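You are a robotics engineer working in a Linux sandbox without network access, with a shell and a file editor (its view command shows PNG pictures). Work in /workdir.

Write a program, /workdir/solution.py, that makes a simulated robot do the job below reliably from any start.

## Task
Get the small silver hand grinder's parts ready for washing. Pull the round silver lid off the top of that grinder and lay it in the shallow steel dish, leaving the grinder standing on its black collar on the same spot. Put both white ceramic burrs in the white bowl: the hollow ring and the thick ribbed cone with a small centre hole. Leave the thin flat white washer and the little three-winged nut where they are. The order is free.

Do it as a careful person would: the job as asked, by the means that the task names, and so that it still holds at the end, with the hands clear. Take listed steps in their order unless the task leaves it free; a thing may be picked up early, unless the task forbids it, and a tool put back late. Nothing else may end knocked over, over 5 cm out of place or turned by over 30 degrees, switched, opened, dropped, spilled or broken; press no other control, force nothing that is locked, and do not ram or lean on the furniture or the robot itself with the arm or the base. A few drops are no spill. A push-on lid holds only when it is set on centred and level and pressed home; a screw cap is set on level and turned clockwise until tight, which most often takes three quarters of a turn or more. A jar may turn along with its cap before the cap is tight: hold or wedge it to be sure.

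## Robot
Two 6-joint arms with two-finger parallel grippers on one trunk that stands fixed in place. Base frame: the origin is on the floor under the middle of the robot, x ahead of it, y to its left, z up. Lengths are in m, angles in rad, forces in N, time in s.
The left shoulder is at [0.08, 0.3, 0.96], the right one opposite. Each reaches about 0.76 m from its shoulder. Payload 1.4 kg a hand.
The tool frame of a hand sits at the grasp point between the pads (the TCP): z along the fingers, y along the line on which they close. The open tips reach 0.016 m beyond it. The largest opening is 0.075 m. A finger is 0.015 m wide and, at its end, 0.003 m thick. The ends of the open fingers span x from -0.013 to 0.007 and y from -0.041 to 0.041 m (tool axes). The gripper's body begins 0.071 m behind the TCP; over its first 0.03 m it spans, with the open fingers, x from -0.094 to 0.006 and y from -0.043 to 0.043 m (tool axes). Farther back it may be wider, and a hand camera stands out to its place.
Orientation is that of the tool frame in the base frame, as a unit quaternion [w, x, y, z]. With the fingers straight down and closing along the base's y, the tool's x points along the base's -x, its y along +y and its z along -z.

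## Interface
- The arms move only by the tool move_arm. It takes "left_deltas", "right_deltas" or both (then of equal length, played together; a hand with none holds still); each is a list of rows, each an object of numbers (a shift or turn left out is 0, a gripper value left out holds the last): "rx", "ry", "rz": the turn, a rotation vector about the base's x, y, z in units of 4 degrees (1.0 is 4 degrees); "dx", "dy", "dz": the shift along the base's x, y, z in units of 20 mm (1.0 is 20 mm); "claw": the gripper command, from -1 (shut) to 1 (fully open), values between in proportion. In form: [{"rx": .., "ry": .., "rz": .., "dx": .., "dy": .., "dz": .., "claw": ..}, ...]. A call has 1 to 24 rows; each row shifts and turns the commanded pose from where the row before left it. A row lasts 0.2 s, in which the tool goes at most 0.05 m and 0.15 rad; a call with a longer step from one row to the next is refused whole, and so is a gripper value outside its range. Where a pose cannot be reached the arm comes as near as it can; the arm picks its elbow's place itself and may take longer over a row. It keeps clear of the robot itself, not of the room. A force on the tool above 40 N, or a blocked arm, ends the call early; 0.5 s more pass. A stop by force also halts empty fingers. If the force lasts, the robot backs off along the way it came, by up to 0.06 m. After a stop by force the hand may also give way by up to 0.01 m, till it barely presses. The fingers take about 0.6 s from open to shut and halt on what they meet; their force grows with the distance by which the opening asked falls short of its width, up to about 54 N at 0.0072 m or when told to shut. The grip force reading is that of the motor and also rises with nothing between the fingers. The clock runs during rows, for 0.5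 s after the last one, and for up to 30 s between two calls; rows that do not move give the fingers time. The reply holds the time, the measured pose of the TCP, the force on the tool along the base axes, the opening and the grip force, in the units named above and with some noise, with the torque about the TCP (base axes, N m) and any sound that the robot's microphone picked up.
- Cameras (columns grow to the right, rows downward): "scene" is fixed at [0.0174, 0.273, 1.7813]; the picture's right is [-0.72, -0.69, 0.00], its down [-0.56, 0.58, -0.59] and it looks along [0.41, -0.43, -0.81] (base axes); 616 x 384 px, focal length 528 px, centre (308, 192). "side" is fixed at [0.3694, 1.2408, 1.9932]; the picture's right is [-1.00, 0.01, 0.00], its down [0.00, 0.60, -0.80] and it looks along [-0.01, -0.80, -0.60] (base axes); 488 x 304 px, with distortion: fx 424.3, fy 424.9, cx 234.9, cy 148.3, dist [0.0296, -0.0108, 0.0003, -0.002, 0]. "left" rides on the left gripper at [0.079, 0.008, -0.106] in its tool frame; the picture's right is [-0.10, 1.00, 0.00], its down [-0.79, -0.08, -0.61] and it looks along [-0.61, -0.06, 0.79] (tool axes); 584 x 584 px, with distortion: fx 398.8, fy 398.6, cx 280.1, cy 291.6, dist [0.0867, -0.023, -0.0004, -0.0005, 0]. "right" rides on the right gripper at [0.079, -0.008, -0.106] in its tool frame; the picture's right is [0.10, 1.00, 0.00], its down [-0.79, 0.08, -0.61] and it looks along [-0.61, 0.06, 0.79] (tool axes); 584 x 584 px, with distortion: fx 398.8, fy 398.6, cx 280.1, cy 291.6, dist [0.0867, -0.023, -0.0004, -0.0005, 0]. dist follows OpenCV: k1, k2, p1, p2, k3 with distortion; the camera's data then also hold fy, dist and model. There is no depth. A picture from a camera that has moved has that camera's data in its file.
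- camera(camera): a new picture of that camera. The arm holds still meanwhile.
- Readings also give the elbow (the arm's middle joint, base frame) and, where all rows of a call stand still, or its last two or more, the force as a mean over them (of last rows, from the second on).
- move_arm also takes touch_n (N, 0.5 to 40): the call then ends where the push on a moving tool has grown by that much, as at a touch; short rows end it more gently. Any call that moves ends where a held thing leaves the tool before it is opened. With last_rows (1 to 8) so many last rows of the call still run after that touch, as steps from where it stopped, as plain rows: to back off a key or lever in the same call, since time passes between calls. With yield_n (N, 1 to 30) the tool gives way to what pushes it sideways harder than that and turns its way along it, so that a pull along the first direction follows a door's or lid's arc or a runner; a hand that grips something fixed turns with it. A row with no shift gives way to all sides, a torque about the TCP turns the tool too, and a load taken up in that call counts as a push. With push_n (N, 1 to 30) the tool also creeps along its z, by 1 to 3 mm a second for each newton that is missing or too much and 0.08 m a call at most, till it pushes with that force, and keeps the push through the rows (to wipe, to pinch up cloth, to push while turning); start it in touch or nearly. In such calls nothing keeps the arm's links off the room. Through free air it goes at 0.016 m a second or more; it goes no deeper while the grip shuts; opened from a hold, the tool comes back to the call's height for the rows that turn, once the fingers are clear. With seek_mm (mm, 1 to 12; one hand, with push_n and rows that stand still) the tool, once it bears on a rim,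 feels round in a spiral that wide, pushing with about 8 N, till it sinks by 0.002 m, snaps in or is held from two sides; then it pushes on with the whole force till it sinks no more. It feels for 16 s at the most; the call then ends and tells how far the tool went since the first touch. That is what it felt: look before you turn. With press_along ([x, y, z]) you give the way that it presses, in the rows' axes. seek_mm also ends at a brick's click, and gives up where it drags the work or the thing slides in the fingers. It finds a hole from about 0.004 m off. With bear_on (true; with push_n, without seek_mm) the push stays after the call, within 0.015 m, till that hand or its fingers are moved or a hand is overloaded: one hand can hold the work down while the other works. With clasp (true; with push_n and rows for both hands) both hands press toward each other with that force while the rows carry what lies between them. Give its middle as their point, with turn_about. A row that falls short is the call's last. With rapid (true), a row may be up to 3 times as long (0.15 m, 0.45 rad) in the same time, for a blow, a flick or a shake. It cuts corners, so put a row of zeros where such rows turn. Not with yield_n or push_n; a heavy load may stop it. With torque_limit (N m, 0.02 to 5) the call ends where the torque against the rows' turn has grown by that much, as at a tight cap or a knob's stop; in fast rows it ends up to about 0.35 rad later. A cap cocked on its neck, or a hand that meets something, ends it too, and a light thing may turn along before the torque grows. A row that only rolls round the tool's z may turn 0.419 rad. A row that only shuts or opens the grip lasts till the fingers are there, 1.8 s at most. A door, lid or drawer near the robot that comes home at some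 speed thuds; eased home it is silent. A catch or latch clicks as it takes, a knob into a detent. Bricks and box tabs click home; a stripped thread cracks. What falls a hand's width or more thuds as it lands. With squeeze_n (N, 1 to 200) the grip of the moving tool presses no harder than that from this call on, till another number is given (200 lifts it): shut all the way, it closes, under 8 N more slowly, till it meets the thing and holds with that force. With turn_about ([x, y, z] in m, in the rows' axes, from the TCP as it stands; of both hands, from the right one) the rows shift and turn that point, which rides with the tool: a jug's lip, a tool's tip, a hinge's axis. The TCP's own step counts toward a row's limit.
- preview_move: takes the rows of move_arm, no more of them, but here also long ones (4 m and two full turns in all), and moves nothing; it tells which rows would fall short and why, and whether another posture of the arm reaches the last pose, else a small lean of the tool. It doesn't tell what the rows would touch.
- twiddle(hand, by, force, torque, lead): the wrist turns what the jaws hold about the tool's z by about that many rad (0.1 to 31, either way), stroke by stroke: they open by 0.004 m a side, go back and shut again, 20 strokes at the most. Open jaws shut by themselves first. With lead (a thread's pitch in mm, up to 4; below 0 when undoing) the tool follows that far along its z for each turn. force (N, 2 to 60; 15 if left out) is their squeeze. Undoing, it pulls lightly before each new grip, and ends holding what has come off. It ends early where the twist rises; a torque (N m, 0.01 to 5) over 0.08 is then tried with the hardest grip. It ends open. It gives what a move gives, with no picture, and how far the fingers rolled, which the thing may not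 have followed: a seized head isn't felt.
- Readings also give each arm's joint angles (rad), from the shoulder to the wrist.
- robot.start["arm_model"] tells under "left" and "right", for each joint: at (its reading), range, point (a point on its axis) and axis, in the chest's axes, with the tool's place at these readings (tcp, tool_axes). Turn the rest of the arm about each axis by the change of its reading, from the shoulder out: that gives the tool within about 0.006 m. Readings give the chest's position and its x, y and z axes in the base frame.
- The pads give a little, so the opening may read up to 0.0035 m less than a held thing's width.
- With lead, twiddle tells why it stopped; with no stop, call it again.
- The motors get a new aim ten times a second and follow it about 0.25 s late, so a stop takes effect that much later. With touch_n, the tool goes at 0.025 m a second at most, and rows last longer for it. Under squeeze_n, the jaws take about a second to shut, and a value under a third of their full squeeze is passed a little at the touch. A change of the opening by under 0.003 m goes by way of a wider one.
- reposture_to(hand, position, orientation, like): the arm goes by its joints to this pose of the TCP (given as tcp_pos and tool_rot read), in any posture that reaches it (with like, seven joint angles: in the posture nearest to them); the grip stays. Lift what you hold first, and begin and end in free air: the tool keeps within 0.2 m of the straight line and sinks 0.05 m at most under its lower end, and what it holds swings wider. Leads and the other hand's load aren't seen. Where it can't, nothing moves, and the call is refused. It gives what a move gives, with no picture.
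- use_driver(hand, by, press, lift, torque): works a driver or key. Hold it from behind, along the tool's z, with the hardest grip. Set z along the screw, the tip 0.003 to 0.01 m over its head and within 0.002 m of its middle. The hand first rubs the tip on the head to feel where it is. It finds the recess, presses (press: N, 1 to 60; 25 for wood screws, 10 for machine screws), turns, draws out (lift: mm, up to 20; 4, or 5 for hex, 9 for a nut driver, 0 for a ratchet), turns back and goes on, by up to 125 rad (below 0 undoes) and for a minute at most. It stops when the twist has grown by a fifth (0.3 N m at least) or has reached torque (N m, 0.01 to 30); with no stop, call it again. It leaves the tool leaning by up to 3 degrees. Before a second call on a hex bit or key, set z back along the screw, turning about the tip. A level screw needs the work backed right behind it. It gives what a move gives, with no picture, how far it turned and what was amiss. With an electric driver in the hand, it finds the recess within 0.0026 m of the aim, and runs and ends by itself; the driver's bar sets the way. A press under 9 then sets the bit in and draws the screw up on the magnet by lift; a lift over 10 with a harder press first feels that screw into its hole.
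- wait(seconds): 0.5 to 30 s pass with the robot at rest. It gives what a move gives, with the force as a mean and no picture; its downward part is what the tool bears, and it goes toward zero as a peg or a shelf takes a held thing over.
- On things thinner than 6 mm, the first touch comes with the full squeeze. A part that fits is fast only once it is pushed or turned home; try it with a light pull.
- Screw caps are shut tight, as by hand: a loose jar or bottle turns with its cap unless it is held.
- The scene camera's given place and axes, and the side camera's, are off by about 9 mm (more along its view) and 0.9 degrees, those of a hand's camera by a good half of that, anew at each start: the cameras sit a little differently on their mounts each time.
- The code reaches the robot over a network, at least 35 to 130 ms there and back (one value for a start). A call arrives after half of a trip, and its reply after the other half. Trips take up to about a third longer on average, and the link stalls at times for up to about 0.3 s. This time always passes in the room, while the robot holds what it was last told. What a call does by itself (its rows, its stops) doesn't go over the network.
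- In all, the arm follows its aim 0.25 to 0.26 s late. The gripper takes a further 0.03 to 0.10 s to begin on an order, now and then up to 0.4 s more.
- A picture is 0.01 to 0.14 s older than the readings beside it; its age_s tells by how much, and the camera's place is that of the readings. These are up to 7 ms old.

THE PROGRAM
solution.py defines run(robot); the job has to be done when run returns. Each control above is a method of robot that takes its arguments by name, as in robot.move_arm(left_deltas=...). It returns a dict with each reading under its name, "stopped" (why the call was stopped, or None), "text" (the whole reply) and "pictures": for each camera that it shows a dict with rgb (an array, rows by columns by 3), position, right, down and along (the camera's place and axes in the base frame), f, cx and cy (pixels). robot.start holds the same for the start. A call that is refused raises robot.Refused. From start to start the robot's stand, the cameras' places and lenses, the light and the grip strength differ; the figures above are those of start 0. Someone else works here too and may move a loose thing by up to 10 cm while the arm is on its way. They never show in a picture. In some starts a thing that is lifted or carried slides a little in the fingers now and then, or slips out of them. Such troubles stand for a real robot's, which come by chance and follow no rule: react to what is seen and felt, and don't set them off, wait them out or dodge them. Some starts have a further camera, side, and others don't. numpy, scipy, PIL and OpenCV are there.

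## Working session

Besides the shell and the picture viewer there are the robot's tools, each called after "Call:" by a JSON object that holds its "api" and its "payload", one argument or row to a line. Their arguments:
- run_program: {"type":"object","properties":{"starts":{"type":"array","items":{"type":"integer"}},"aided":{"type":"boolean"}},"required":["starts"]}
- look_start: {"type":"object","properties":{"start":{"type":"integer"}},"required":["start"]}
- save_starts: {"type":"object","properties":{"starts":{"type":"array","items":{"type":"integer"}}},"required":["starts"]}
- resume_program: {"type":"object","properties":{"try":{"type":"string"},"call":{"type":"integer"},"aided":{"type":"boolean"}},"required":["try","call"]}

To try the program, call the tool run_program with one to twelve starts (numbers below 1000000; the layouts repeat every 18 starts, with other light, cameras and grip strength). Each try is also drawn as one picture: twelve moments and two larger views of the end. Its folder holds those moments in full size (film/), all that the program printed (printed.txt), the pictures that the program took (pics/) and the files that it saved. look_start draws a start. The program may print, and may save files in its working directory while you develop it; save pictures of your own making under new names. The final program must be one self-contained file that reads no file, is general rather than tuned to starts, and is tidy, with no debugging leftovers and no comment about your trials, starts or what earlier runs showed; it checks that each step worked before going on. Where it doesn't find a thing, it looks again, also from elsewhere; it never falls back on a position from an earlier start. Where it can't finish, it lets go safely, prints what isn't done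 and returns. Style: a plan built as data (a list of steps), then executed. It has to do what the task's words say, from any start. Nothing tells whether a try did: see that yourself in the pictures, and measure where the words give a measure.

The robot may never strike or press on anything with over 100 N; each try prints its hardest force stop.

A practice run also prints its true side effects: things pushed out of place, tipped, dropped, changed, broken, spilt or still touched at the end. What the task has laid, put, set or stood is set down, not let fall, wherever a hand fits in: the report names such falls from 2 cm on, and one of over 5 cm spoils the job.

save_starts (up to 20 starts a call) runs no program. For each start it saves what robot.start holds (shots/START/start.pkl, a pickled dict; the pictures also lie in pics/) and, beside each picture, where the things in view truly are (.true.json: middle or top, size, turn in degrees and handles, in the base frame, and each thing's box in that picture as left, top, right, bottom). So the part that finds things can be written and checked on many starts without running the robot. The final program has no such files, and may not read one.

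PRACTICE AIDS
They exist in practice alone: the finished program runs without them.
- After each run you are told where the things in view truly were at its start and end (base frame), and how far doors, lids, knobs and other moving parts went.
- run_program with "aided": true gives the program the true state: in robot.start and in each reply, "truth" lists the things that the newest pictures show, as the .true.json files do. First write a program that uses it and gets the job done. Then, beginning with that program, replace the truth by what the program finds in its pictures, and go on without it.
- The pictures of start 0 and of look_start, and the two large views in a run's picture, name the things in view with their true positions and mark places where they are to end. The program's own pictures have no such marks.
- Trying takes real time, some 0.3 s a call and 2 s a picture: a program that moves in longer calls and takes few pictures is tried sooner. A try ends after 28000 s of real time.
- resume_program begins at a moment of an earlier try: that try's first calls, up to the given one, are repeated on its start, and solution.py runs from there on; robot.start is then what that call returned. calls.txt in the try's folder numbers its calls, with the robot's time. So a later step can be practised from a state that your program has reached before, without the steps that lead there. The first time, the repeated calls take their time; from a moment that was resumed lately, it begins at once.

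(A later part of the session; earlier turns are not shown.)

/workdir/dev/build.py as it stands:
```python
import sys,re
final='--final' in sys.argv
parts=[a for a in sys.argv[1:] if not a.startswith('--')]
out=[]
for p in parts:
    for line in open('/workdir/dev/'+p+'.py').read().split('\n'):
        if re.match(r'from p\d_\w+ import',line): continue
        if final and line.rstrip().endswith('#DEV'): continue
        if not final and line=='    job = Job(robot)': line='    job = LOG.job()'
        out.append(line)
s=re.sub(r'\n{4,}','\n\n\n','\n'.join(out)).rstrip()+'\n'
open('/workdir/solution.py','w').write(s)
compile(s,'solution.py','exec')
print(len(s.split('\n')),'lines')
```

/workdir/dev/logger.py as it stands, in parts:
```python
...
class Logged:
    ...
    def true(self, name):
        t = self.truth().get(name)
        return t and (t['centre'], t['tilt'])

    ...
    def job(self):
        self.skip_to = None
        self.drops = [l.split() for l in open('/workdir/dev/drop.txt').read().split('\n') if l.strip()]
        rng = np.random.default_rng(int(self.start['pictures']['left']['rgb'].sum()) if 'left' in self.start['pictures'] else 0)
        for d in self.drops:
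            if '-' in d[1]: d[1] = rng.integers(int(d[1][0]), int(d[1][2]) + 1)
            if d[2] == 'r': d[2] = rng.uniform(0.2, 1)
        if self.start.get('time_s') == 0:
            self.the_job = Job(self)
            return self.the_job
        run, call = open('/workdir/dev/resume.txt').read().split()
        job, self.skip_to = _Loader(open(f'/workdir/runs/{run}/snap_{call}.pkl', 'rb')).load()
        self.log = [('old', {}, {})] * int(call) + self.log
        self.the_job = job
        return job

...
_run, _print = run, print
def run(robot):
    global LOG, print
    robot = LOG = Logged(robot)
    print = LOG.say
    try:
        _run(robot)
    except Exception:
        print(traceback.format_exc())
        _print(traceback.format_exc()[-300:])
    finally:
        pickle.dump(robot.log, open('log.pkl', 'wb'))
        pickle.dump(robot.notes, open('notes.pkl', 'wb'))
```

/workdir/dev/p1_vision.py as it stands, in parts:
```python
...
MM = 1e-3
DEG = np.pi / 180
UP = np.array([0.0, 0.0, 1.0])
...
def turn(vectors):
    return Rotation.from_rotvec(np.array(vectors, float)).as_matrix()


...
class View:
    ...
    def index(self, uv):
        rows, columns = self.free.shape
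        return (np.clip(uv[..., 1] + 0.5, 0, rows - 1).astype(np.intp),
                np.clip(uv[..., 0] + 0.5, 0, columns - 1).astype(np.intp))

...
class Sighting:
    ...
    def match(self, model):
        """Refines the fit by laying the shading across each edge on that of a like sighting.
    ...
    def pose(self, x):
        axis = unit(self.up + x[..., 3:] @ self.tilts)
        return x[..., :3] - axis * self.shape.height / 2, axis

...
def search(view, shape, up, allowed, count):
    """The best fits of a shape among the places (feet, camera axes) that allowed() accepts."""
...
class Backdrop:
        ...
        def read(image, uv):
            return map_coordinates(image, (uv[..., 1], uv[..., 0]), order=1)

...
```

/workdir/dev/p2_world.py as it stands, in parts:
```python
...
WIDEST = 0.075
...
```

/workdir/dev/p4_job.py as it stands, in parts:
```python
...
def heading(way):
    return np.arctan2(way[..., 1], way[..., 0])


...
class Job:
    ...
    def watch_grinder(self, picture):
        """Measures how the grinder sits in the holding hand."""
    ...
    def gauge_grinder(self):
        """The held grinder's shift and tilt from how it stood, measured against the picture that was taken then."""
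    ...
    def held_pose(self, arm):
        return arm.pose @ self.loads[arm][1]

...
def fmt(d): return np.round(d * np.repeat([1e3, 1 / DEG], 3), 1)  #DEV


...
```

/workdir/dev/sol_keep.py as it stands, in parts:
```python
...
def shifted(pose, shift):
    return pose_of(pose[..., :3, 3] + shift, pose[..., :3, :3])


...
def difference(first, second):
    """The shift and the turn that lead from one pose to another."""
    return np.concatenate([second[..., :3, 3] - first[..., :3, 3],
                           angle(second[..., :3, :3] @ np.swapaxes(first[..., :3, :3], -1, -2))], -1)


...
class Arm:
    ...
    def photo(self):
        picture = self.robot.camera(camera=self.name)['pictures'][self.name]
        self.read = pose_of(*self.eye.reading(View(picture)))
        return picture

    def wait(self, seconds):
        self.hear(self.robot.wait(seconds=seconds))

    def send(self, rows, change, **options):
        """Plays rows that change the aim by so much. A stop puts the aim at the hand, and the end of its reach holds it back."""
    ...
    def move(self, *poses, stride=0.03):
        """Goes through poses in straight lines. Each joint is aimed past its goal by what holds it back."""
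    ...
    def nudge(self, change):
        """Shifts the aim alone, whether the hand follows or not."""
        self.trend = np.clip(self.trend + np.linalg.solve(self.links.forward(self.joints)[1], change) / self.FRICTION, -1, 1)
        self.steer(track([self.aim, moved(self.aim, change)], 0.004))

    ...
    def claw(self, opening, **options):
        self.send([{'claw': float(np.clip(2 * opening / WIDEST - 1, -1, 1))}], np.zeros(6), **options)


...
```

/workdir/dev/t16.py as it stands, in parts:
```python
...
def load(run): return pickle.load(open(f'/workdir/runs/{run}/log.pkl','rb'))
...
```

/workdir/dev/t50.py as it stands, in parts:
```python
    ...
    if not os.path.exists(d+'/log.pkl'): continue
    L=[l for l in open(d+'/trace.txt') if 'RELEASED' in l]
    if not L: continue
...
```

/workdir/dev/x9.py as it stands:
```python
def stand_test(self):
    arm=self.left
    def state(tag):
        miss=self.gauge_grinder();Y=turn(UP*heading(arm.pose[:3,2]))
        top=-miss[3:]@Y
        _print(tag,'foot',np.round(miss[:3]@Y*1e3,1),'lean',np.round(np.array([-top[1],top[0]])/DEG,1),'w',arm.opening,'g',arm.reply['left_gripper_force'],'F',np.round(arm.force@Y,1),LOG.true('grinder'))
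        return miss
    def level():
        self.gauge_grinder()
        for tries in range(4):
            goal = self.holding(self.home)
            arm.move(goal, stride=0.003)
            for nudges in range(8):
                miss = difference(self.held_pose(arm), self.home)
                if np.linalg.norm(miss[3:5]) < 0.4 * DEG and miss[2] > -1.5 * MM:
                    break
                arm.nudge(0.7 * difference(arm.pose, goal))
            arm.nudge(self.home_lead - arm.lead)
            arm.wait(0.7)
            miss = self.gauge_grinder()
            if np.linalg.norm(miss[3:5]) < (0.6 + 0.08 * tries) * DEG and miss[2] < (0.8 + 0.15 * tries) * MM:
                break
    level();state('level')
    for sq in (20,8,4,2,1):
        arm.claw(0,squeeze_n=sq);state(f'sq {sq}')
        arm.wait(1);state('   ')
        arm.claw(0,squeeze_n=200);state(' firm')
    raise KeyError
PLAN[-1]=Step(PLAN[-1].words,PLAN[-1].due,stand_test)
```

Call:
{"api": "resume_program", "payload": {
  "try": "030_start39",
  "call": 138,
  "aided": true
}}

```text
start 39: the program ran to its end; ended at 292 s after 37 calls; force stops 0; side effects: grinder is still touched; picture: runs/034_start39/film.png
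truly, at the start (base frame, m): small coffee grinder middle [0.53, -0.07, 0.961], turned 90.0 degrees; small grinder cone burr middle [0.54, 0.05, 0.908], turned 90.0 degrees; white cupping bowl middle [0.43, 0.03, 0.929], turned 90.0 degrees; small grinder ring burr middle [0.5, 0.13, 0.907], turned 90.0 degrees; dark roast jar lid middle [0.4, -0.64, 0.996], turned 90.0 degrees; dark roast jar middle [0.4, -0.64, 0.947], turned 90.0 degrees; small grinder catch cup middle [0.415, -0.296, 0.926], turned 90.0 degrees; plunger middle [0.449, 0.605, 1.023], turned 110.0 degrees; coffee press middle [0.44, 0.63, 0.986], turned 110.0 degrees; steel parts dish middle [0.46, -0.19, 0.912], turned 90.0 degrees; small grinder lid middle [0.53, -0.07, 1.0], turned 90.0 degrees
truly, at the end (base frame, m): small coffee grinder middle [0.531, -0.071, 0.961], turned 90.0 degrees; small grinder cone burr middle [0.427, 0.032, 0.915], turned 76.0 degrees; white cupping bowl middle [0.43, 0.03, 0.929], turned 90.0 degrees; small grinder ring burr middle [0.427, 0.033, 0.914], turned 73.0 degrees; small grinder shaft middle [0.531, -0.071, 0.945], turned to 0.5 degrees (shut 0.0, open 360.0); small grinder lid middle [0.464, -0.189, 0.913], turned 6.0 degrees; steel parts dish middle [0.46, -0.19, 0.912], turned 90.0 degrees; small grinder click washer middle [0.675, 0.008, 0.902], turned 105.0 degrees; small grinder adjustment nut middle [0.705, -0.012, 0.903], turned 130.0 degrees; small grinder catch cup middle [0.415, -0.296, 0.926], turned 90.0 degrees; small grinder crank knob middle [0.748, -0.169, 0.923], turned to -0.0 degrees (shut 0.0, open 360.0); small grinder crank handle middle [0.767, -0.121, 0.902], turned -112.0 degrees; glass succulent planter middle [0.9,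 -0.05, 0.942], turned 90.0 degrees; dark roast jar lid middle [0.4, -0.64, 0.996], turned 90.0 degrees
truly, parts that move: small grinder shaft turns from 0 (shut) to 360 (open) degrees: 0.3 at the start, 0.3 to 0.5 on the way, 0.5 at the end; small grinder crank knob turns from 0 (shut) to 360 (open) degrees: -0 at the start, -0 to -0 on the way, -0 at the end
level foot [-0.9 -0.6  0.1] lean [ 0.4 -0.1] w 0.0463 g 55.3 F [-3.4 -2.3  0. ] ([0.529, -0.07, 0.961], 0)
sq 20 foot [-0.9 -0.6  0. ] lean [0.6 0.1] w 0.0466 g 23.5 F [-2.7 -3.6 -0.4] ([0.529, -0.07, 0.961], 0)
    foot [-0.9 -0.5  0. ] lean [0.5 0.1] w 0.0466 g 23.3 F [-3.4 -3.4 -0.6] ([0.53, -0.071, 0.961], 0)
 firm foot [-1.1 -0.3  0.1] lean [0.6 0. ] w 0.0463 g 53.4 F [-4.1 -5.3 -0.2] ([0.53, -0.07, 0.961], 1)
sq 8 foot [-0.5 -0.4  0. ] lean [0.5 0.2] w 0.0468 g 8.1 F [-2.6 -3.3 -0.5] ([0.53, -0.071, 0.961], 0)
    foot [-0.6 -0.3  0. ] lean [0.5 0.1] w 0.0468 g 8.7 F [-2.8 -2.8  0.5] ([0.53, -0.071, 0.961], 0)
 firm foot [-0.8 -0.3  0.1] lean [0.6 0.1] w 0.0463 g 52.2 F [-3.8 -3.9 -2.4] ([0.53, -0.071, 0.961], 1)
sq 4 foot [-0.7 -0.2  0.1] lean [0.6 0.1] w 0.0468 g 8.4 F [-0.4 -0.4  0.7] ([0.53, -0.071, 0.961], 1)
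    foot [-0.8 -0.1  0.1] lean [0.6 0.1] w 0.0468 g 8.6 F [-1.  -1.   0.7] ([0.53, -0.071, 0.961], 1)
 firm foot [-0.8 -0.2  0.1] lean [0.6 0.2] w 0.0463 g 52.4 F [-0.5  0.2  1.2] ([0.53, -0.071, 0.961], 0)
sq 2 foot [-0.4 -0.4  0.1] lean [0.4 0.2] w 0.0468 g 5.3 F [-5.2 -7.1 -1.1] ([0.53, -0.071, 0.961], 0)
    foot [ 0.  -0.4  0. ] lean [0.4 0.2] w 0.0468 g 5.3 F [-2.9 -2.7 -0.2] ([0.53, -0.071, 0.961], 0)
 firm foot [-0.5 -0.2  0. ] lean [0.5 0.2] w 0.0463 g 52.4 F [-2.2 -3.4 -0.7] ([0.53, -0.071, 0.961], 0)
sq 1 foot [-0.2  0.7  0.1] lean [ 0.3 -0.1] w 0.0468 g 5.2 F [-5.6 -8.4 -0.6] ([0.531, -0.071, 0.961], 0)
    foot [-0.1  0.8  0.1] lean [ 0.3 -0.1] w 0.0468 g 5.1 F [-0.6  0.3 -0.1] ([0.531, -0.071, 0.961], 0)
 firm foot [0.1 0.6 0.1] lean [ 0.2 -0.1] w 0.0463 g 51.9 F [-1.3 -1.1  0.1] ([0.531, -0.071, 0.961], 0)
~~^^^^^^^
  File "solution.py", line 1513, in run
    if not step.due(job) or attempt(step.action):
                            ~~~~~~~^^^^^^^^^^^^^
  File "solution.py", line 1502, in attempt
    action(job)
    ~~~~~~^^^^^
  File "solution.py", line 1552, in stand_test
    raise KeyError
KeyError
```

```bash
cd /workdir/dev; python3 - <<'E'
s=open('x9.py').read()
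a=s.index("    level();state('level')"); b=s.index("PLAN[-1]")
s=s[:a]+'''    def brief():
        miss=self.gauge_grinder();Y=turn(UP*heading(arm.pose[:3,2]));top=-miss[3:]@Y
        return '%4.1f %4.1f z%4.1f'%(-top[1]/DEG,top[0]/DEG,miss[2]*1e3),np.linalg.norm(miss[3:5])/DEG
    rng=np.random.default_rng(SEED)
    for n in range(COUNT):
        level()
        a=rng.uniform(0,2*np.pi);pre=np.r_[np.cos(a)*SIDE,np.sin(a)*SIDE,rng.uniform(*DOWN)]*MM
        arm.nudge(np.r_[pre@turn(UP*heading(arm.pose[:3,2])).T,0,0,0]);arm.wait(0.7)
        t,lean=brief();line='pre %s | %s'%(np.round(pre*1e3),t)
        if lean<1.0 and EASE:
            arm.claw(0,squeeze_n=EASE);t,lean=brief();line+=' | eased '+t
        if lean<1.0:
            p=arm.read;arm.claw(WIDEST);tr=LOG.true('grinder');t,lean=brief();line+=' | open '+t+' true %s jump %s'%(tr and tr[1],fmt(difference(p,arm.read))[:3])
            if tr and tr[1]>5: _print(line);break
            arm.wait(1)
        _print(line)
        arm.claw(0,squeeze_n=200)
        arm.move(shifted(arm.pose,UP*0.008),stride=0.004)
    raise SystemExit
SEED,COUNT,SIDE,DOWN,EASE=1,14,5,(-6,6),2
'''+s[b:]
open('x9.py','w').write(s)
s=open('logger.py').read()
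s=s.replace("    except Exception:\n        print(traceback","    except SystemExit:\n        pass\n    except Exception:\n        print(traceback")
open('logger.py','w').write(s)
E
python3 build.py p1_vision p2_world p3_arm p4_job x9 logger
```

```text
1698 lines
```

Call:
{"api": "resume_program", "payload": {
  "try": "030_start39",
  "call": 138,
  "aided": true
}}

```text
start 39: the program ran to its end; ended at 501 s after 231 calls; force stops 0; side effects: grinder is still touched; picture: runs/035_start39/film.png
truly, at the start (base frame, m): small coffee grinder middle [0.53, -0.07, 0.961], turned 90.0 degrees; small grinder cone burr middle [0.54, 0.05, 0.908], turned 90.0 degrees; white cupping bowl middle [0.43, 0.03, 0.929], turned 90.0 degrees; small grinder ring burr middle [0.5, 0.13, 0.907], turned 90.0 degrees; dark roast jar lid middle [0.4, -0.64, 0.996], turned 90.0 degrees; dark roast jar middle [0.4, -0.64, 0.947], turned 90.0 degrees; small grinder catch cup middle [0.415, -0.296, 0.926], turned 90.0 degrees; plunger middle [0.449, 0.605, 1.023], turned 110.0 degrees; coffee press middle [0.44, 0.63, 0.986], turned 110.0 degrees; steel parts dish middle [0.46, -0.19, 0.912], turned 90.0 degrees; small grinder lid middle [0.53, -0.07, 1.0], turned 90.0 degrees
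truly, at the end (base frame, m): small coffee grinder middle [0.527, -0.073, 0.961], turned 89.0 degrees; small grinder cone burr middle [0.427, 0.032, 0.915], turned 76.0 degrees; white cupping bowl middle [0.43, 0.03, 0.929], turned 90.0 degrees; small grinder ring burr middle [0.427, 0.033, 0.914], turned 73.0 degrees; small grinder shaft middle [0.527, -0.073, 0.945], turned to -0.0 degrees (shut 0.0, open 360.0); small grinder lid middle [0.464, -0.189, 0.913], turned 6.0 degrees; steel parts dish middle [0.46, -0.19, 0.912], turned 90.0 degrees; small grinder click washer middle [0.675, 0.008, 0.902], turned 105.0 degrees; small grinder adjustment nut middle [0.705, -0.012, 0.903], turned 130.0 degrees; small grinder catch cup middle [0.415, -0.296, 0.926], turned 90.0 degrees; small grinder crank knob middle [0.748, -0.169, 0.923], turned to -0.0 degrees (shut 0.0, open 360.0); small grinder crank handle middle [0.767, -0.121, 0.902], turned -112.0 degrees; glass succulent planter middle [0.9, -0.05, 0.942], turned 90.0 degrees; dark roast jar lid middle [0.4, -0.64, 0.996], turned 90.0 degrees
truly, parts that move: small grinder shaft turns from 0 (shut) to 360 (open) degrees: 0.3 at the start, -0.8 to 0.3 on the way, -0 at the end; small grinder crank knob turns from 0 (shut) to 360 (open) degrees: -0 at the start, -0 to -0 on the way, -0 at the end
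pre [-5. -0.  5.] |  0.5  0.0 z 0.1 | eased  0.7 -0.1 z 0.1 | open  0.1 -0.0 z 0.1 true 0 jump [-0.1  0.1 -0.7]
pre [3. 4. 5.] |  0.5  0.4 z-0.1 | eased  0.6  0.5 z-0.0 | open  0.0  0.1 z-0.1 true 1 jump [ 1.2 -0.8  2.7]
pre [-2.  5. -1.] | -0.1 -0.1 z-0.1 | eased -0.0 -0.3 z-0.2 | open -0.0  0.1 z-0.2 true 0 jump [ 0.1  0.1 -0.1]
pre [ 2. -4. -1.] | -0.1 -0.3 z 0.1 | eased  0.2 -0.7 z 0.1 | open -0.1  0.2 z 0.1 true 0 jump [-0.6 -0.8 -0. ]
pre [-5. -2. -6.] | -0.8 -1.2 z-0.1
pre [ 0. -5.  0.] |  0.1 -0.0 z-0.0 | eased  0.3  0.1 z-0.0 | open  0.2  0.2 z 0.0 true 2 jump [-0.6 -0.5 -0.1]
pre [-2.  4.  3.] |  0.6  0.3 z-0.2 | eased  0.8  0.4 z-0.2 | open  0.3  0.3 z-0.2 true 1 jump [ 0.4 -0.1  0.2]
pre [-2.  5. -1.] |  0.0 -0.0 z-0.3 | eased  0.1 -0.2 z-0.3 | open  0.0  0.1 z-0.2 true 2 jump [ 0.1 -0.1  0. ]
pre [ 3.  4. -1.] | -0.0 -0.1 z-0.2 | eased -0.0 -0.0 z-0.2 | open -0.1  0.3 z-0.1 true 0 jump [-0.  -0.2  0.1]
pre [ 1.  5. -3.] | -0.1 -0.1 z-0.2 | eased -0.2  0.0 z-0.2 | open  0.0  0.0 z-0.2 true 0 jump [ 0.1  0.1 -0.1]
pre [ 0. -5. -3.] | -0.2 -0.6 z-0.0 | eased  0.8 -1.2 z-0.1
pre [-5.  0.  6.] |  0.4 -0.1 z-0.2 | eased  0.3 -0.1 z-0.1 | open -0.1  0.1 z-0.2 true 0 jump [-0.3  0.2  0.4]
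pre [ 5. -1.  3.] |  0.1 -0.3 z-0.2 | eased  0.1 -0.2 z-0.2 | open -0.1  0.2 z-0.1 true 0 jump [ 0.9 -0.5  2.2]
pre [-5. -1. -3.] | -0.4 -0.2 z-0.3 | eased -0.3 -0.4 z-0.5 | open -0.1  0.2 z-0.2 true 0 jump [-0.1 -0.  -0.1]
```

```bash
cd /workdir/dev; python3 - <<'E'
s=open('x9.py').read()
a=s.index("    rng=np.random.default_rng(SEED)"); b=s.index("PLAN[-1]")
s=s[:a]+'''    def burst(n=4):
        tr=LOG.true('grinder');pics=[arm.photo() for _ in range(n)];out=[];keep=self.loads[arm]
        for p in pics:
            self.loads[arm]=keep;self.watch_grinder(p);out.append(self.held_pose(arm)[:2,2])
        return tr and tr[1],np.array(out)
    def cl(*ws): arm.send([{'claw':float(np.clip(2*w/WIDEST-1,-1,1))} for w in ws],np.zeros(6))
    for n in range(COUNT):
        level()
        how=HOW[n%len(HOW)];w=arm.opening;t,lean=brief();t0=arm.reply['time_s']
        if how=='A': cl(WIDEST)
        if how=='B': arm.claw(0,squeeze_n=2);cl(WIDEST)
        if how=='C': cl(w+0.0035)
        if how=='D': cl(*np.linspace(w-0.007,w+0.004,16))
        if how=='E': arm.claw(0,squeeze_n=2);cl(w+0.004)
        line='%s %s w%.1f t%.1f'%(how,t,(arm.opening-w)*1e3,arm.reply['time_s']-t0)
        tr,L=burst()
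        if tr and tr>5: _print(line,'FELL');break
        arm.wait(2);rest=burst(1)[1];Y=turn(UP*heading(arm.pose[:3,2]))[:2,:2]
        _print(line,'true',tr,'|',' '.join('%4.1f,%4.1f'%tuple(v) for v in (L-rest)@Y/DEG))
        arm.claw(0,squeeze_n=200)
        arm.move(shifted(arm.pose,UP*0.008),stride=0.004)
    raise SystemExit
COUNT,HOW=18,'ACD'
'''+s[b:]
open('x9.py','w').write(s)
E
python3 build.py p1_vision p2_world p3_arm p4_job x9 logger
```

```text
1704 lines
```

Call:
{"api": "resume_program", "payload": {
  "try": "030_start39",
  "call": 138,
  "aided": true
}}

```text
start 39: the program ran to its end; ended at 555 s after 295 calls; force stops 0; side effects: grinder is still touched; picture: runs/036_start39/film.png
truly, at the start (base frame, m): small coffee grinder middle [0.53, -0.07, 0.961], turned 90.0 degrees; small grinder cone burr middle [0.54, 0.05, 0.908], turned 90.0 degrees; white cupping bowl middle [0.43, 0.03, 0.929], turned 90.0 degrees; small grinder ring burr middle [0.5, 0.13, 0.907], turned 90.0 degrees; dark roast jar lid middle [0.4, -0.64, 0.996], turned 90.0 degrees; dark roast jar middle [0.4, -0.64, 0.947], turned 90.0 degrees; small grinder catch cup middle [0.415, -0.296, 0.926], turned 90.0 degrees; plunger middle [0.449, 0.605, 1.023], turned 110.0 degrees; coffee press middle [0.44, 0.63, 0.986], turned 110.0 degrees; steel parts dish middle [0.46, -0.19, 0.912], turned 90.0 degrees; small grinder lid middle [0.53, -0.07, 1.0], turned 90.0 degrees
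truly, at the end (base frame, m): small coffee grinder middle [0.526, -0.068, 0.961], turned 87.0 degrees; small grinder cone burr middle [0.427, 0.032, 0.915], turned 76.0 degrees; white cupping bowl middle [0.43, 0.03, 0.929], turned 90.0 degrees; small grinder ring burr middle [0.427, 0.033, 0.914], turned 73.0 degrees; small grinder shaft middle [0.526, -0.068, 0.945], turned to 0.4 degrees (shut 0.0, open 360.0); small grinder lid middle [0.464, -0.189, 0.913], turned 6.0 degrees; steel parts dish middle [0.46, -0.19, 0.912], turned 90.0 degrees; small grinder click washer middle [0.675, 0.008, 0.902], turned 105.0 degrees; small grinder adjustment nut middle [0.705, -0.012, 0.903], turned 130.0 degrees; small grinder catch cup middle [0.415, -0.296, 0.926], turned 90.0 degrees; small grinder crank knob middle [0.748, -0.169, 0.923], turned to -0.0 degrees (shut 0.0, open 360.0); small grinder crank handle middle [0.767, -0.121, 0.902], turned -112.0 degrees; glass succulent planter middle [0.9, -0.05, 0.942], turned 90.0 degrees; dark roast jar lid middle [0.4, -0.64, 0.996], turned 90.0 degrees
truly, parts that move: small grinder shaft turns from 0 (shut) to 360 (open) degrees: 0.3 at the start, 0.3 to 0.9 on the way, 0.4 at the end; small grinder crank knob turns from 0 (shut) to 360 (open) degrees: -0 at the start, -0 to -0 on the way, -0 at the end
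A  0.3 -0.3 z 0.1 w28.6 t1.8 true 0 |  0.1,-0.0  0.0,-0.0  0.2,-0.1  0.1,-0.0
C  0.6 -0.0 z 0.0 w3.1 t2.2 true 0 | -0.1,-0.0 -0.1,-0.0 -0.1,-0.1 -0.1,-0.0
D -0.1  0.0 z-0.2 w4.1 t5.6 true 0 |  0.1,-0.0  0.0, 0.0  0.0, 0.0 -0.0, 0.0
A -0.1 -0.1 z-0.1 w28.6 t2.0 true 0 |  0.1,-0.0  0.1,-0.0  0.1,-0.0  0.1, 0.0
C  0.0 -0.3 z-0.2 w3.8 t1.9 true 0 |  0.2, 0.0  0.1,-0.0  0.1,-0.0  0.1, 0.0
D  0.0 -0.4 z-0.1 w3.4 t5.1 true 0 | -0.0, 0.0  0.0,-0.0  0.0,-0.1  0.1,-0.0
A  0.5 -0.2 z-0.1 w28.6 t1.9 true 0 | -0.3, 0.2 -0.1, 0.0 -0.0,-0.0 -0.0, 0.0
C  0.0 -0.4 z-0.1 w3.1 t2.3 true 0 | -0.0, 0.0 -0.0, 0.0 -0.1, 0.0  0.0,-0.0
D  0.1 -0.1 z-0.1 w4.3 t5.7 true 0 |  0.1, 0.0  0.1, 0.0  0.1,-0.0  0.1, 0.0
A -0.0 -0.6 z-0.1 w28.6 t1.9 true 0 | -0.1, 0.0 -0.0, 0.0  0.1, 0.0 -0.0,-0.0
C  0.1 -0.1 z-0.2 w2.9 t2.4 true 0 | -0.1, 0.0 -0.0,-0.0 -0.0,-0.0  0.0,-0.0
D  0.0 -0.5 z-0.1 w4.3 t5.5 true 0 | -0.1, 0.1 -0.2, 0.1 -0.1, 0.1 -0.0, 0.1
A  0.1  0.4 z-0.3 w28.6 t2.1 true 0 | -0.1, 0.0 -0.0, 0.0  0.1, 0.0 -0.0, 0.0
C -0.0  0.1 z-0.3 w3.1 t2.4 true 0 |  0.1,-0.0  0.0, 0.0 -0.1, 0.0  0.0, 0.0
D  0.1 -0.4 z-0.4 w4.6 t5.2 true 0 |  0.1,-0.0  0.1,-0.0  0.2,-0.0 -0.0,-0.0
A -0.1 -0.5 z-0.4 w28.6 t2.1 true 0 | -0.1,-0.0 -0.1,-0.1 -0.1,-0.1 -0.1,-0.0
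C  0.2 -0.1 z-0.4 w2.9 t2.4 true 0 |  0.2, 0.1  0.1,-0.1  0.2, 0.0  0.2, 0.1
D  0.3  0.1 z-0.4 w4.6 t9.7 true 0 | -0.1, 0.0 -0.2, 0.0 -0.0, 0.0 -0.1,-0.1
```

```bash
cd /workdir/dev; python3 - <<'E'
s=open('x9.py').read()
a=s.index("    for n in range(COUNT):\n        level()"); b=s.index("PLAN[-1]")
s=s[:a]+'''    rng=np.random.default_rng(3)
    for n,how in enumerate(HOW):
        level()
        pre=np.r_[rng.uniform(-3,3),(-1)**n*rng.uniform(4,7),rng.uniform(-3,1)]*MM
        arm.nudge(np.r_[pre@turn(UP*heading(arm.pose[:3,2])).T,0,0,0]);arm.wait(0.7)
        w=arm.opening;t,lean=brief();t0=arm.reply['time_s'];p=arm.reply['left_tcp_pos']
        if lean<1.2:
            if how=='A': cl(WIDEST)
            if how=='C': cl(w+0.0035)
            if how=='D': cl(*np.linspace(w-0.007,w+0.004,16))
            tr=LOG.true('grinder')
            _print(how,np.round(pre*1e3),t,'t%.1f'%(arm.reply['time_s']-t0),'true',tr and tr[1],'jump',np.round((np.array(arm.reply['left_tcp_pos'])-p)@turn(UP*heading(arm.pose[:3,2]))*1e3,1),brief()[0])
            if tr and tr[1]>5: break
            arm.wait(1)
            arm.claw(0,squeeze_n=200)
        arm.move(shifted(arm.pose,UP*0.008),stride=0.004)
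    raise SystemExit
HOW='D'*12+'A'*14
'''+s[b:]
open('x9.py','w').write(s)
E
python3 build.py p1_vision p2_world p3_arm p4_job x9 logger
```

```text
1705 lines
```

Call:
{"api": "resume_program", "payload": {
  "try": "030_start39",
  "call": 138,
  "aided": true
}}

```text
start 39: the program ran to its end; ended at 370 s after 75 calls; force stops 0; side effects: grinder tipped; grinder was pushed out of place; grinder shaft is still touched; picture: runs/037_start39/film.png
truly, at the start (base frame, m): small coffee grinder middle [0.53, -0.07, 0.961], turned 90.0 degrees; small grinder cone burr middle [0.54, 0.05, 0.908], turned 90.0 degrees; white cupping bowl middle [0.43, 0.03, 0.929], turned 90.0 degrees; small grinder ring burr middle [0.5, 0.13, 0.907], turned 90.0 degrees; dark roast jar lid middle [0.4, -0.64, 0.996], turned 90.0 degrees; dark roast jar middle [0.4, -0.64, 0.947], turned 90.0 degrees; small grinder catch cup middle [0.415, -0.296, 0.926], turned 90.0 degrees; plunger middle [0.449, 0.605, 1.023], turned 110.0 degrees; coffee press middle [0.44, 0.63, 0.986], turned 110.0 degrees; steel parts dish middle [0.46, -0.19, 0.912], turned 90.0 degrees; small grinder lid middle [0.53, -0.07, 1.0], turned 90.0 degrees
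truly, at the end (base frame, m): small coffee grinder middle [0.524, -0.036, 0.956], turned 82.0 degrees; small grinder cone burr middle [0.427, 0.032, 0.915], turned 76.0 degrees; white cupping bowl middle [0.43, 0.03, 0.929], turned 90.0 degrees; small grinder ring burr middle [0.427, 0.033, 0.914], turned 73.0 degrees; small grinder lid middle [0.464, -0.189, 0.913], turned 6.0 degrees; steel parts dish middle [0.46, -0.19, 0.912], turned 90.0 degrees; small grinder click washer middle [0.675, 0.008, 0.902], turned 105.0 degrees; small grinder adjustment nut middle [0.705, -0.012, 0.903], turned 130.0 degrees; small grinder catch cup middle [0.415, -0.296, 0.926], turned 90.0 degrees; small grinder crank knob middle [0.748, -0.169, 0.923], turned to -0.0 degrees (shut 0.0, open 360.0); small grinder crank handle middle [0.767, -0.121, 0.902], turned -112.0 degrees; glass succulent planter middle [0.9, -0.05, 0.942], turned 90.0 degrees; dark roast jar lid middle [0.4, -0.64, 0.996], turned 90.0 degrees
truly, parts that move: small grinder shaft turns from 0 (shut) to 360 (open) degrees: 0.3 at the start, -0.9 to 0.5 on the way, -0.9 at the end; small grinder crank knob turns from 0 (shut) to 360 (open) degrees: -0 at the start, -0 to -0 on the way, -0 at the end
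D [-2.  5.  0.]  0.2 -0.1 z 0.0 t5.0 true 0 jump [0.2 1.3 1. ]  0.0  0.0 z-0.1
D [ 0. -4. -1.] -0.6 -0.5 z-0.1 t5.1 true 0 jump [ 0.9 -1.2  0.1]  0.1 -0.2 z-0.2
D [-0.  4. -0.]  0.4 -0.2 z-0.2 t9.1 true 0 jump [0.8 1.3 0.2]  0.1 -0.1 z-0.2
D [-2. -5. -1.] -0.5 -0.6 z-0.1 t9.6 true 2 jump [-0.8 -0.6 -1.8]  2.0 -0.5 z-0.0
D [-0.  6. -0.]  0.3  0.0 z-0.2 t9.1 true 39 jump [ 0.3  0.7 -0.2]  0.5  0.1 z-0.2
```

```bash
cd /workdir/dev; sed -i "s/^HOW=.*/HOW='AACC'*7/" x9.py; python3 build.py p1_vision p2_world p3_arm p4_job x9 logger
```

```text
1705 lines
```

Call:
{"api": "resume_program", "payload": {
  "try": "030_start39",
  "call": 138,
  "aided": true
}}

```text
start 39: the program ran to its end; ended at 322 s after 59 calls; force stops 0; side effects: grinder tipped; grinder was pushed out of place; picture: runs/038_start39/film.png
truly, at the start (base frame, m): small coffee grinder middle [0.53, -0.07, 0.961], turned 90.0 degrees; small grinder cone burr middle [0.54, 0.05, 0.908], turned 90.0 degrees; white cupping bowl middle [0.43, 0.03, 0.929], turned 90.0 degrees; small grinder ring burr middle [0.5, 0.13, 0.907], turned 90.0 degrees; dark roast jar lid middle [0.4, -0.64, 0.996], turned 90.0 degrees; dark roast jar middle [0.4, -0.64, 0.947], turned 90.0 degrees; small grinder catch cup middle [0.415, -0.296, 0.926], turned 90.0 degrees; plunger middle [0.449, 0.605, 1.023], turned 110.0 degrees; coffee press middle [0.44, 0.63, 0.986], turned 110.0 degrees; steel parts dish middle [0.46, -0.19, 0.912], turned 90.0 degrees; small grinder lid middle [0.53, -0.07, 1.0], turned 90.0 degrees
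truly, at the end (base frame, m): small coffee grinder middle [0.541, -0.102, 0.957], turned 87.0 degrees; small grinder cone burr middle [0.427, 0.032, 0.915], turned 76.0 degrees; white cupping bowl middle [0.43, 0.03, 0.929], turned 90.0 degrees; small grinder ring burr middle [0.427, 0.033, 0.914], turned 73.0 degrees; small grinder shaft middle [0.539, -0.094, 0.944], turned to 0.1 degrees (shut 0.0, open 360.0); small grinder lid middle [0.464, -0.189, 0.913], turned 6.0 degrees; steel parts dish middle [0.46, -0.19, 0.912], turned 90.0 degrees; small grinder click washer middle [0.675, 0.008, 0.902], turned 105.0 degrees; small grinder adjustment nut middle [0.705, -0.012, 0.903], turned 130.0 degrees; small grinder catch cup middle [0.415, -0.296, 0.926], turned 90.0 degrees; small grinder crank knob middle [0.748, -0.169, 0.923], turned to -0.0 degrees (shut 0.0, open 360.0); small grinder crank handle middle [0.767, -0.121, 0.902], turned -112.0 degrees; glass succulent planter middle [0.9, -0.05, 0.942], turned 90.0 degrees; dark roast jar lid middle [0.4, -0.64, 0.996], turned 90.0 degrees
truly, parts that move: small grinder shaft turns from 0 (shut) to 360 (open) degrees: 0.3 at the start, 0.1 to 0.6 on the way, 0.1 at the end; small grinder crank knob turns from 0 (shut) to 360 (open) degrees: -0 at the start, -0 to -0 on the way, -0 at the end
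A [-2.  5.  0.]  0.4  0.3 z 0.0 t1.4 true 0 jump [0.3 0.7 1.2]  0.1 -0.0 z-0.1
A [ 0. -4. -1.] -0.5 -0.8 z-0.1 t1.6 true 0 jump [ 1.5 -1.5  0. ]  0.1 -0.1 z-0.2
C [-0.  4. -0.]  0.1 -0.1 z-0.2 t1.9 true 0 jump [0.2 0.8 0.4]  0.1 -0.1 z-0.2
C [-2. -5. -1.] -0.5 -0.5 z-0.1 t1.8 true 8 jump [-1.2 -1.1 -5.4]  0.1 -0.4 z-5.5
```

```bash
cd /workdir/dev; cat > t52.py <<'E'
import sys,glob,re,os,numpy as np
from p4_job import *
np.set_printoptions(precision=1,suppress=True,linewidth=220)
num=lambda s:np.array([float(x) for x in s.split()])
for d in sorted(sum([glob.glob('/workdir/runs/'+p+'*') for p in sys.argv[1:]],[])):
    if not os.path.exists(d+'/trace.txt'): continue
    for l in open(d+'/trace.txt'):
        m=re.search(r'goal grinder .* yaw (\S+) pitch 65',l)
        if m: Y=turn(UP*float(m[1])*DEG)
        m=re.search(r'home error \[(.*?)\] lead \[(.*?)\]',l)
        if m: hl=num(m[2])
        m=re.search(r'backdrop \[(.*?)\] lead \[(.*?)\]',l)
        if m: b,ld=num(m[1]),num(m[2])
        m=re.search(r'RELEASED (\d+) \[(.*?)\] jump \[(.*?)\]',l)
        if m: print(d[-10:].replace('_start','/'),m[1],'flex',b[:3]@Y,b[3:]@Y,'lead',ld[:3]@Y,ld[3:]@Y,'home lead',hl[:3]@Y,hl[3:]@Y)
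E
python3 t52.py 028 030
```

```text
28/26 0 flex [ 0.2 -1.1 -0.2] [ 0.   0.  -0.1] lead [ 1.8  0.5 -0.1] [ 0.  -0.1  0. ] home lead [ 0.1  0.5 -0.9] [-0.1 -0.2  0.2]
28/27 0 flex [ 0.6  0.5 -0.4] [ 0.  -0.1  0. ] lead [ 2.2 -0.8  1.3] [-0.4 -0.7  0. ] home lead [ 0.7  0.5 -7.3] [ 0.4  0.7 -0.1]
28/28 1 flex [-1.8  0.3  0.8] [-0.   0.2  0.2] lead [-0. -1.  1.] [0.1 0.1 0. ] home lead [ 0.9  1.1 -3.6] [-0.   0.2  0. ]
28/29 0 flex [ 0.3  2.1 -0.1] [-0.   0.1  0.2] lead [ 1.4 -0.9  1.8] [-0.4 -0.6 -0.3] home lead [ 2.1  0.5 -6.2] [0.1 0.5 0.2]
28/30 5 flex [0.4 1.4 0.2] [ 0.1 -0.1  0.2] lead [ 0.5 -0.7  1.3] [ 0.5  0.6 -0.4] home lead [-1.2  0.6 -5. ] [ 0.9  0.9 -0.1]
28/30 0 flex [0.5 0.8 0. ] [-0.  -0.3  0. ] lead [ 0.5 -1.4  2.2] [-0.1  0.1 -0.2] home lead [ 3.7  1.7 -5. ] [1.8 0.7 0. ]
28/31 0 flex [0.4 1.7 0. ] [0.  0.  0.1] lead [1.1 0.9 1. ] [-0.1 -0.3  0.1] home lead [-0.3  1.2 -8.1] [0.7 0.8 0.3]
28/32 0 flex [ 0.9  1.9 -0.1] [0.  0.  0.2] lead [ 0.7 -1.   1.5] [-0.1 -0.3 -0.1] home lead [ 0.4  0.7 -3.6] [0.1 0.3 0.2]
28/33 0 flex [0.7 1.6 0.1] [0.  0.  0.2] lead [ 1.6 -0.9 -0.5] [-0.1 -0.4  0. ] home lead [ 1.7  0.4 12.5] [-0.4 -1.2  0.2]
28/34 0 flex [ 1.  -0.6  0. ] [ 0.1 -0.1  0. ] lead [2.4 0.4 0.6] [-0.4 -0.2 -0.3] home lead [-0.9  0.6  9.5] [-0.4 -0.5  0.3]
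28/35 0 flex [ 1.3  2.7 -0.3] [0.  0.  0.2] lead [0.7 0.1 2.2] [ 0.2 -0.3 -0.3] home lead [ 1.7  0.2 -4.1] [0.1 0.1 0.2]
28/36 1 flex [ 0.8 -0.9 -0.1] [ 0.1  0.1 -0.1] lead [-0.4 -0.3  0.9] [-0.1  0.1  0. ] home lead [ 0.3 -2.3 -6.3] [-0.9  0.5  0.1]
28/37 0 flex [ 1.6  0.5 -1. ] [-0.1 -0.2  0. ] lead [ 0.5 -0.1  1.4] [-0.2 -0.2  0.1] home lead [ 1.5  1.4 -5.9] [ 0.3  0.2 -0.1]
30/27 0 flex [-0.   0.6 -0.5] [0. 0. 0.] lead [ 0.6 -1.7  4.8] [-0.6 -0.6  0.1] home lead [ 1.8  1.5 -5.4] [ 0.2 -0.1 -0.2]
30/27 0 flex [-0.7 -0.1 -0.5] [0. 0. 0.] lead [ 0.3 -0.   0.9] [-0.3 -0.2  0.1] home lead [ 1.1  3.2 -6.4] [0.1 0.4 0. ]
30/30 0 flex [-0.  -0.9 -0.1] [-0.1 -0.1 -0.1] lead [ 1.8 -0.3  0.6] [-0.1 -0.1  0. ] home lead [ 0.7 -1.  12.7] [-0.7 -1.3  0.1]
30/32 0 flex [ 0.9  1.5 -0.1] [0.  0.  0.3] lead [-0.5 -1.3  1.5] [0.2 0.1 0. ] home lead [ 1.1  3.3 -6.9] [0.2 0.4 0.1]
30/33 0 flex [0.7 0.9 0.1] [ 0.1 -0.1  0. ] lead [1.8 0.5 1.5] [ 0.1 -0.4  0. ] home lead [ 1.1  0.8 -5.4] [ 0.4  0.2 -0.3]
30/36 0 flex [ 0.8 -1.3  0.3] [-0.1  0.  -0.2] lead [-0.3 -0.4  2. ] [0.1 0.1 0.1] home lead [ 1.6 -0.1 -0.7] [0.3 0.  0.1]
30/38 0 flex [ 0.2  0.5 -0.3] [0. 0. 0.] lead [ 1.1 -0.7 -0.2] [ 0.1 -0.1  0.1] home lead [ 1.4 -0.2 10.1] [-0.8 -0.7 -0.1]
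30/39 0 flex [ 0.4 -1.1  0.2] [ 0.   0.  -0.1] lead [-1.2  0.6  2.1] [ 0.2 -0.1  0.2] home lead [ 2.7  0.6 -3.4] [ 0.2  0.3 -0.1]
30/40 0 flex [0.3 1.7 0.1] [0.1 0.  0.1] lead [ 1.3 -1.5  1.2] [-0.2 -0.2  0. ] home lead [-0.   1.4 -3.8] [0.3 0.2 0. ]
30/41 0 flex [ 0.5  0.7 -0.1] [0. 0. 0.] lead [-0.5 -1.8  2.3] [ 0.1  0.1 -0.2] home lead [ 2.8  0.7 -4.8] [0.1 0.2 0. ]
30/42 1 flex [ 0.7 -1.1  0.1] [ 0.   0.  -0.2] lead [ 0.7 -1.   1.5] [ 0.1 -0.1  0. ] home lead [ 1.  -0.3 -0.3] [-0.1 -0.2 -0.1]
```

```bash
cd /workdir/dev; cat > t53.py <<'E'
import sys,glob,re,os,numpy as np,pickle
from p4_job import *
np.set_printoptions(precision=1,suppress=True,linewidth=220)
num=lambda s:np.array([float(x) for x in s.split()])
Y=turn(UP*-77*DEG)
for run in sys.argv[1:]:
    d='/workdir/runs/'+run;log=pickle.load(open(d+'/log.pkl','rb'))
    B=[(int(m[1]),num(m[2]),num(m[3])) for m in (re.match(r'\s*(\d+)\s+backdrop \[(.*?)\] lead \[(.*?)\]',l) for l in open(d+'/trace.txt')) if m]
    for i,(n,kw,r) in enumerate(log):
        if n=='move_arm' and kw.get('left_deltas',[{}])[-1].get('claw',-1)>-1:
            a=[b for b in B if b[0]<i][-1];b=[b for b in B if b[0]>i][:1]
            g=[t['tilt'] for t in r.get('truth',[]) if t['name'].endswith('coffee grinder')]
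            print(run[:3],i,'flex before',a[1][:3]@Y,'after',b[0][1][:3]@Y if b and b[0][0]<i+3 else '',g)
E
python3 t53.py 035_start39 037_start39 038_start39; python3 t53.py 036_start39 | awk '{print $5,$6,$7,$8}' | tr '\n' ' '
```

```text
035 149 flex before [ 1.3 -2.  -0.4] after [ 0.9 -2.4 -0.1] [0]
035 164 flex before [ 0.5 -0.  -0.5] after [ 0.5  0.3 -0.6] [1]
035 182 flex before [ 2.5 -1.  -0.3] after [ 2.7 -1.3 -0.2] [0]
035 197 flex before [-0.   0.7 -0.1] after [0.  0.6 0. ] [0]
035 223 flex before [ 0.1  0.3 -0.3] after [-0.   0.4 -0.2] [2]
035 238 flex before [ 2.4 -1.  -1. ] after [ 2.4 -1.2 -0.8] [1]
035 253 flex before [ 2.3 -1.1 -0.4] after [ 2.1 -1.4 -0.3] [2]
035 280 flex before [ 1.  -0.3 -0.5] after [ 0.7 -0.3 -0.4] [0]
035 303 flex before [ 0.6 -0.2 -0.5] after [ 1.  -0.7 -0.4] [0]
035 334 flex before [ 1.6 -1.1 -0.8] after [ 1.7 -0.9 -0.5] [0]
035 350 flex before [ 0.2  0.6 -0.3] after [-0.2  0.5 -0.3] [0]
035 365 flex before [ 2.2 -0.5 -0.4] after [ 2.2 -0.6 -0.1] [0]
037 147 flex before [ 1.3 -2.8  0.2] after [ 2.4 -2.5  0.2] [0]
037 172 flex before [ 1.3 -0.1 -0.1] after [ 1.3 -0.2 -0.3] [0]
037 185 flex before [ 1.8 -2.5 -0.1] after [ 2.4 -2.4 -0.1] [0]
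037 198 flex before [ 0.  -0.4 -0.1] after [-1.2 -0.9  0.2] [2]
037 212 flex before [ 2.2 -3.5  0. ] after [ 2.6 -3.3  0. ] [39]
038 153 flex before [ 1.4 -2.7 -0.1] after [ 2.6 -2.4 -0.2] [0]
038 166 flex before [ 0.8  0.1 -0.1] after [ 1.1 -0.2 -0.3] [0]
038 180 flex before [ 2.2 -2.6 -0.3] after [ 3.  -2.4 -0.2] [0]
038 196 flex before [ 1.1 -0.7  0.3] after [-1.6 -0.9 -0.3] [8]
[-0.2 -1. 0.3] after [-0.3 0.3 -0.1] after [ 1.2 -0.1 -0.3] [ 0.7 -0.3 -0.3] [ 0.9 0.2 -0.2] [ 0.8 -0.4 -0.4] [ 0. -0.4 -0.1] [ 0.4 0.2 -0.2] [ 0.1 -0. -0.3] [ 1. -0.1 -0.2] [ 1. -0. -0.7] [ 0.8 0.3 -0.3] [ 1.5 0.5 -0.8] [ 0.8 0.9 -0.4] [ 0. 0.9 -0.8] [ 1.2 0.7 -0.5] [ 1. 0.5 -0.6] [ 0.5 1.4 -0.6] 
```

```bash
cd /workdir/dev; python3 - <<'E'
import pickle
log=pickle.load(open('/workdir/runs/030_start39/log.pkl','rb'))
for i in (142,143,144,145,146): print(i,log[i][0],{k:p.get('age_s') for k,p in log[i][2].get('pictures',{}).items()},[k for k in log[i][2] if not k.startswith(('left','right','chest'))])
print([t for t in log[145][2]['truth'] if 'grinder' in t['name'][-8:] or 'shaft' in t['name']])
print([t for t in log[142][2]['truth'] if 'grinder' in t['name'][-8:] or 'shaft' in t['name']])
E
```

```text
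142 move_arm {} ['stopped', 'text', 'time_s', 'truth', 'pictures']
143 wait {} ['stopped', 'text', 'time_s', 'truth', 'pictures']
144 camera {'left': 0.019} ['stopped', 'text', 'taken', 'truth', 'pictures']
145 move_arm {} ['stopped', 'text', 'time_s', 'truth', 'pictures']
146 wait {} ['stopped', 'text', 'time_s', 'truth', 'pictures']
[{'name': 'small coffee grinder', 'centre': [0.521, -0.096, 0.958], 'size': [0.047, 0.047, 0.076], 'yaw': 92.0, 'tilt': 26, 'foot_top_z': [0.911, 1.005]}, {'name': 'small grinder shaft', 'centre': [0.524, -0.09, 0.944], 'moves': 'turns', 'axis': [0.14, 0.41, -0.9], 'pivot': [0.529, -0.074, 0.909], 'now': 0.3, 'shut_open': [0.0, 360.0]}]
[{'name': 'small coffee grinder', 'centre': [0.53, -0.071, 0.961], 'size': [0.047, 0.047, 0.076], 'yaw': 90.0, 'tilt': 0, 'foot_top_z': [0.922, 0.999]}, {'name': 'small grinder shaft', 'centre': [0.53, -0.071, 0.945], 'moves': 'turns', 'axis': [0.0, 0.0, -1.0], 'pivot': [0.53, -0.071, 0.907], 'now': 0.3, 'shut_open': [0.0, 360.0]}]
```

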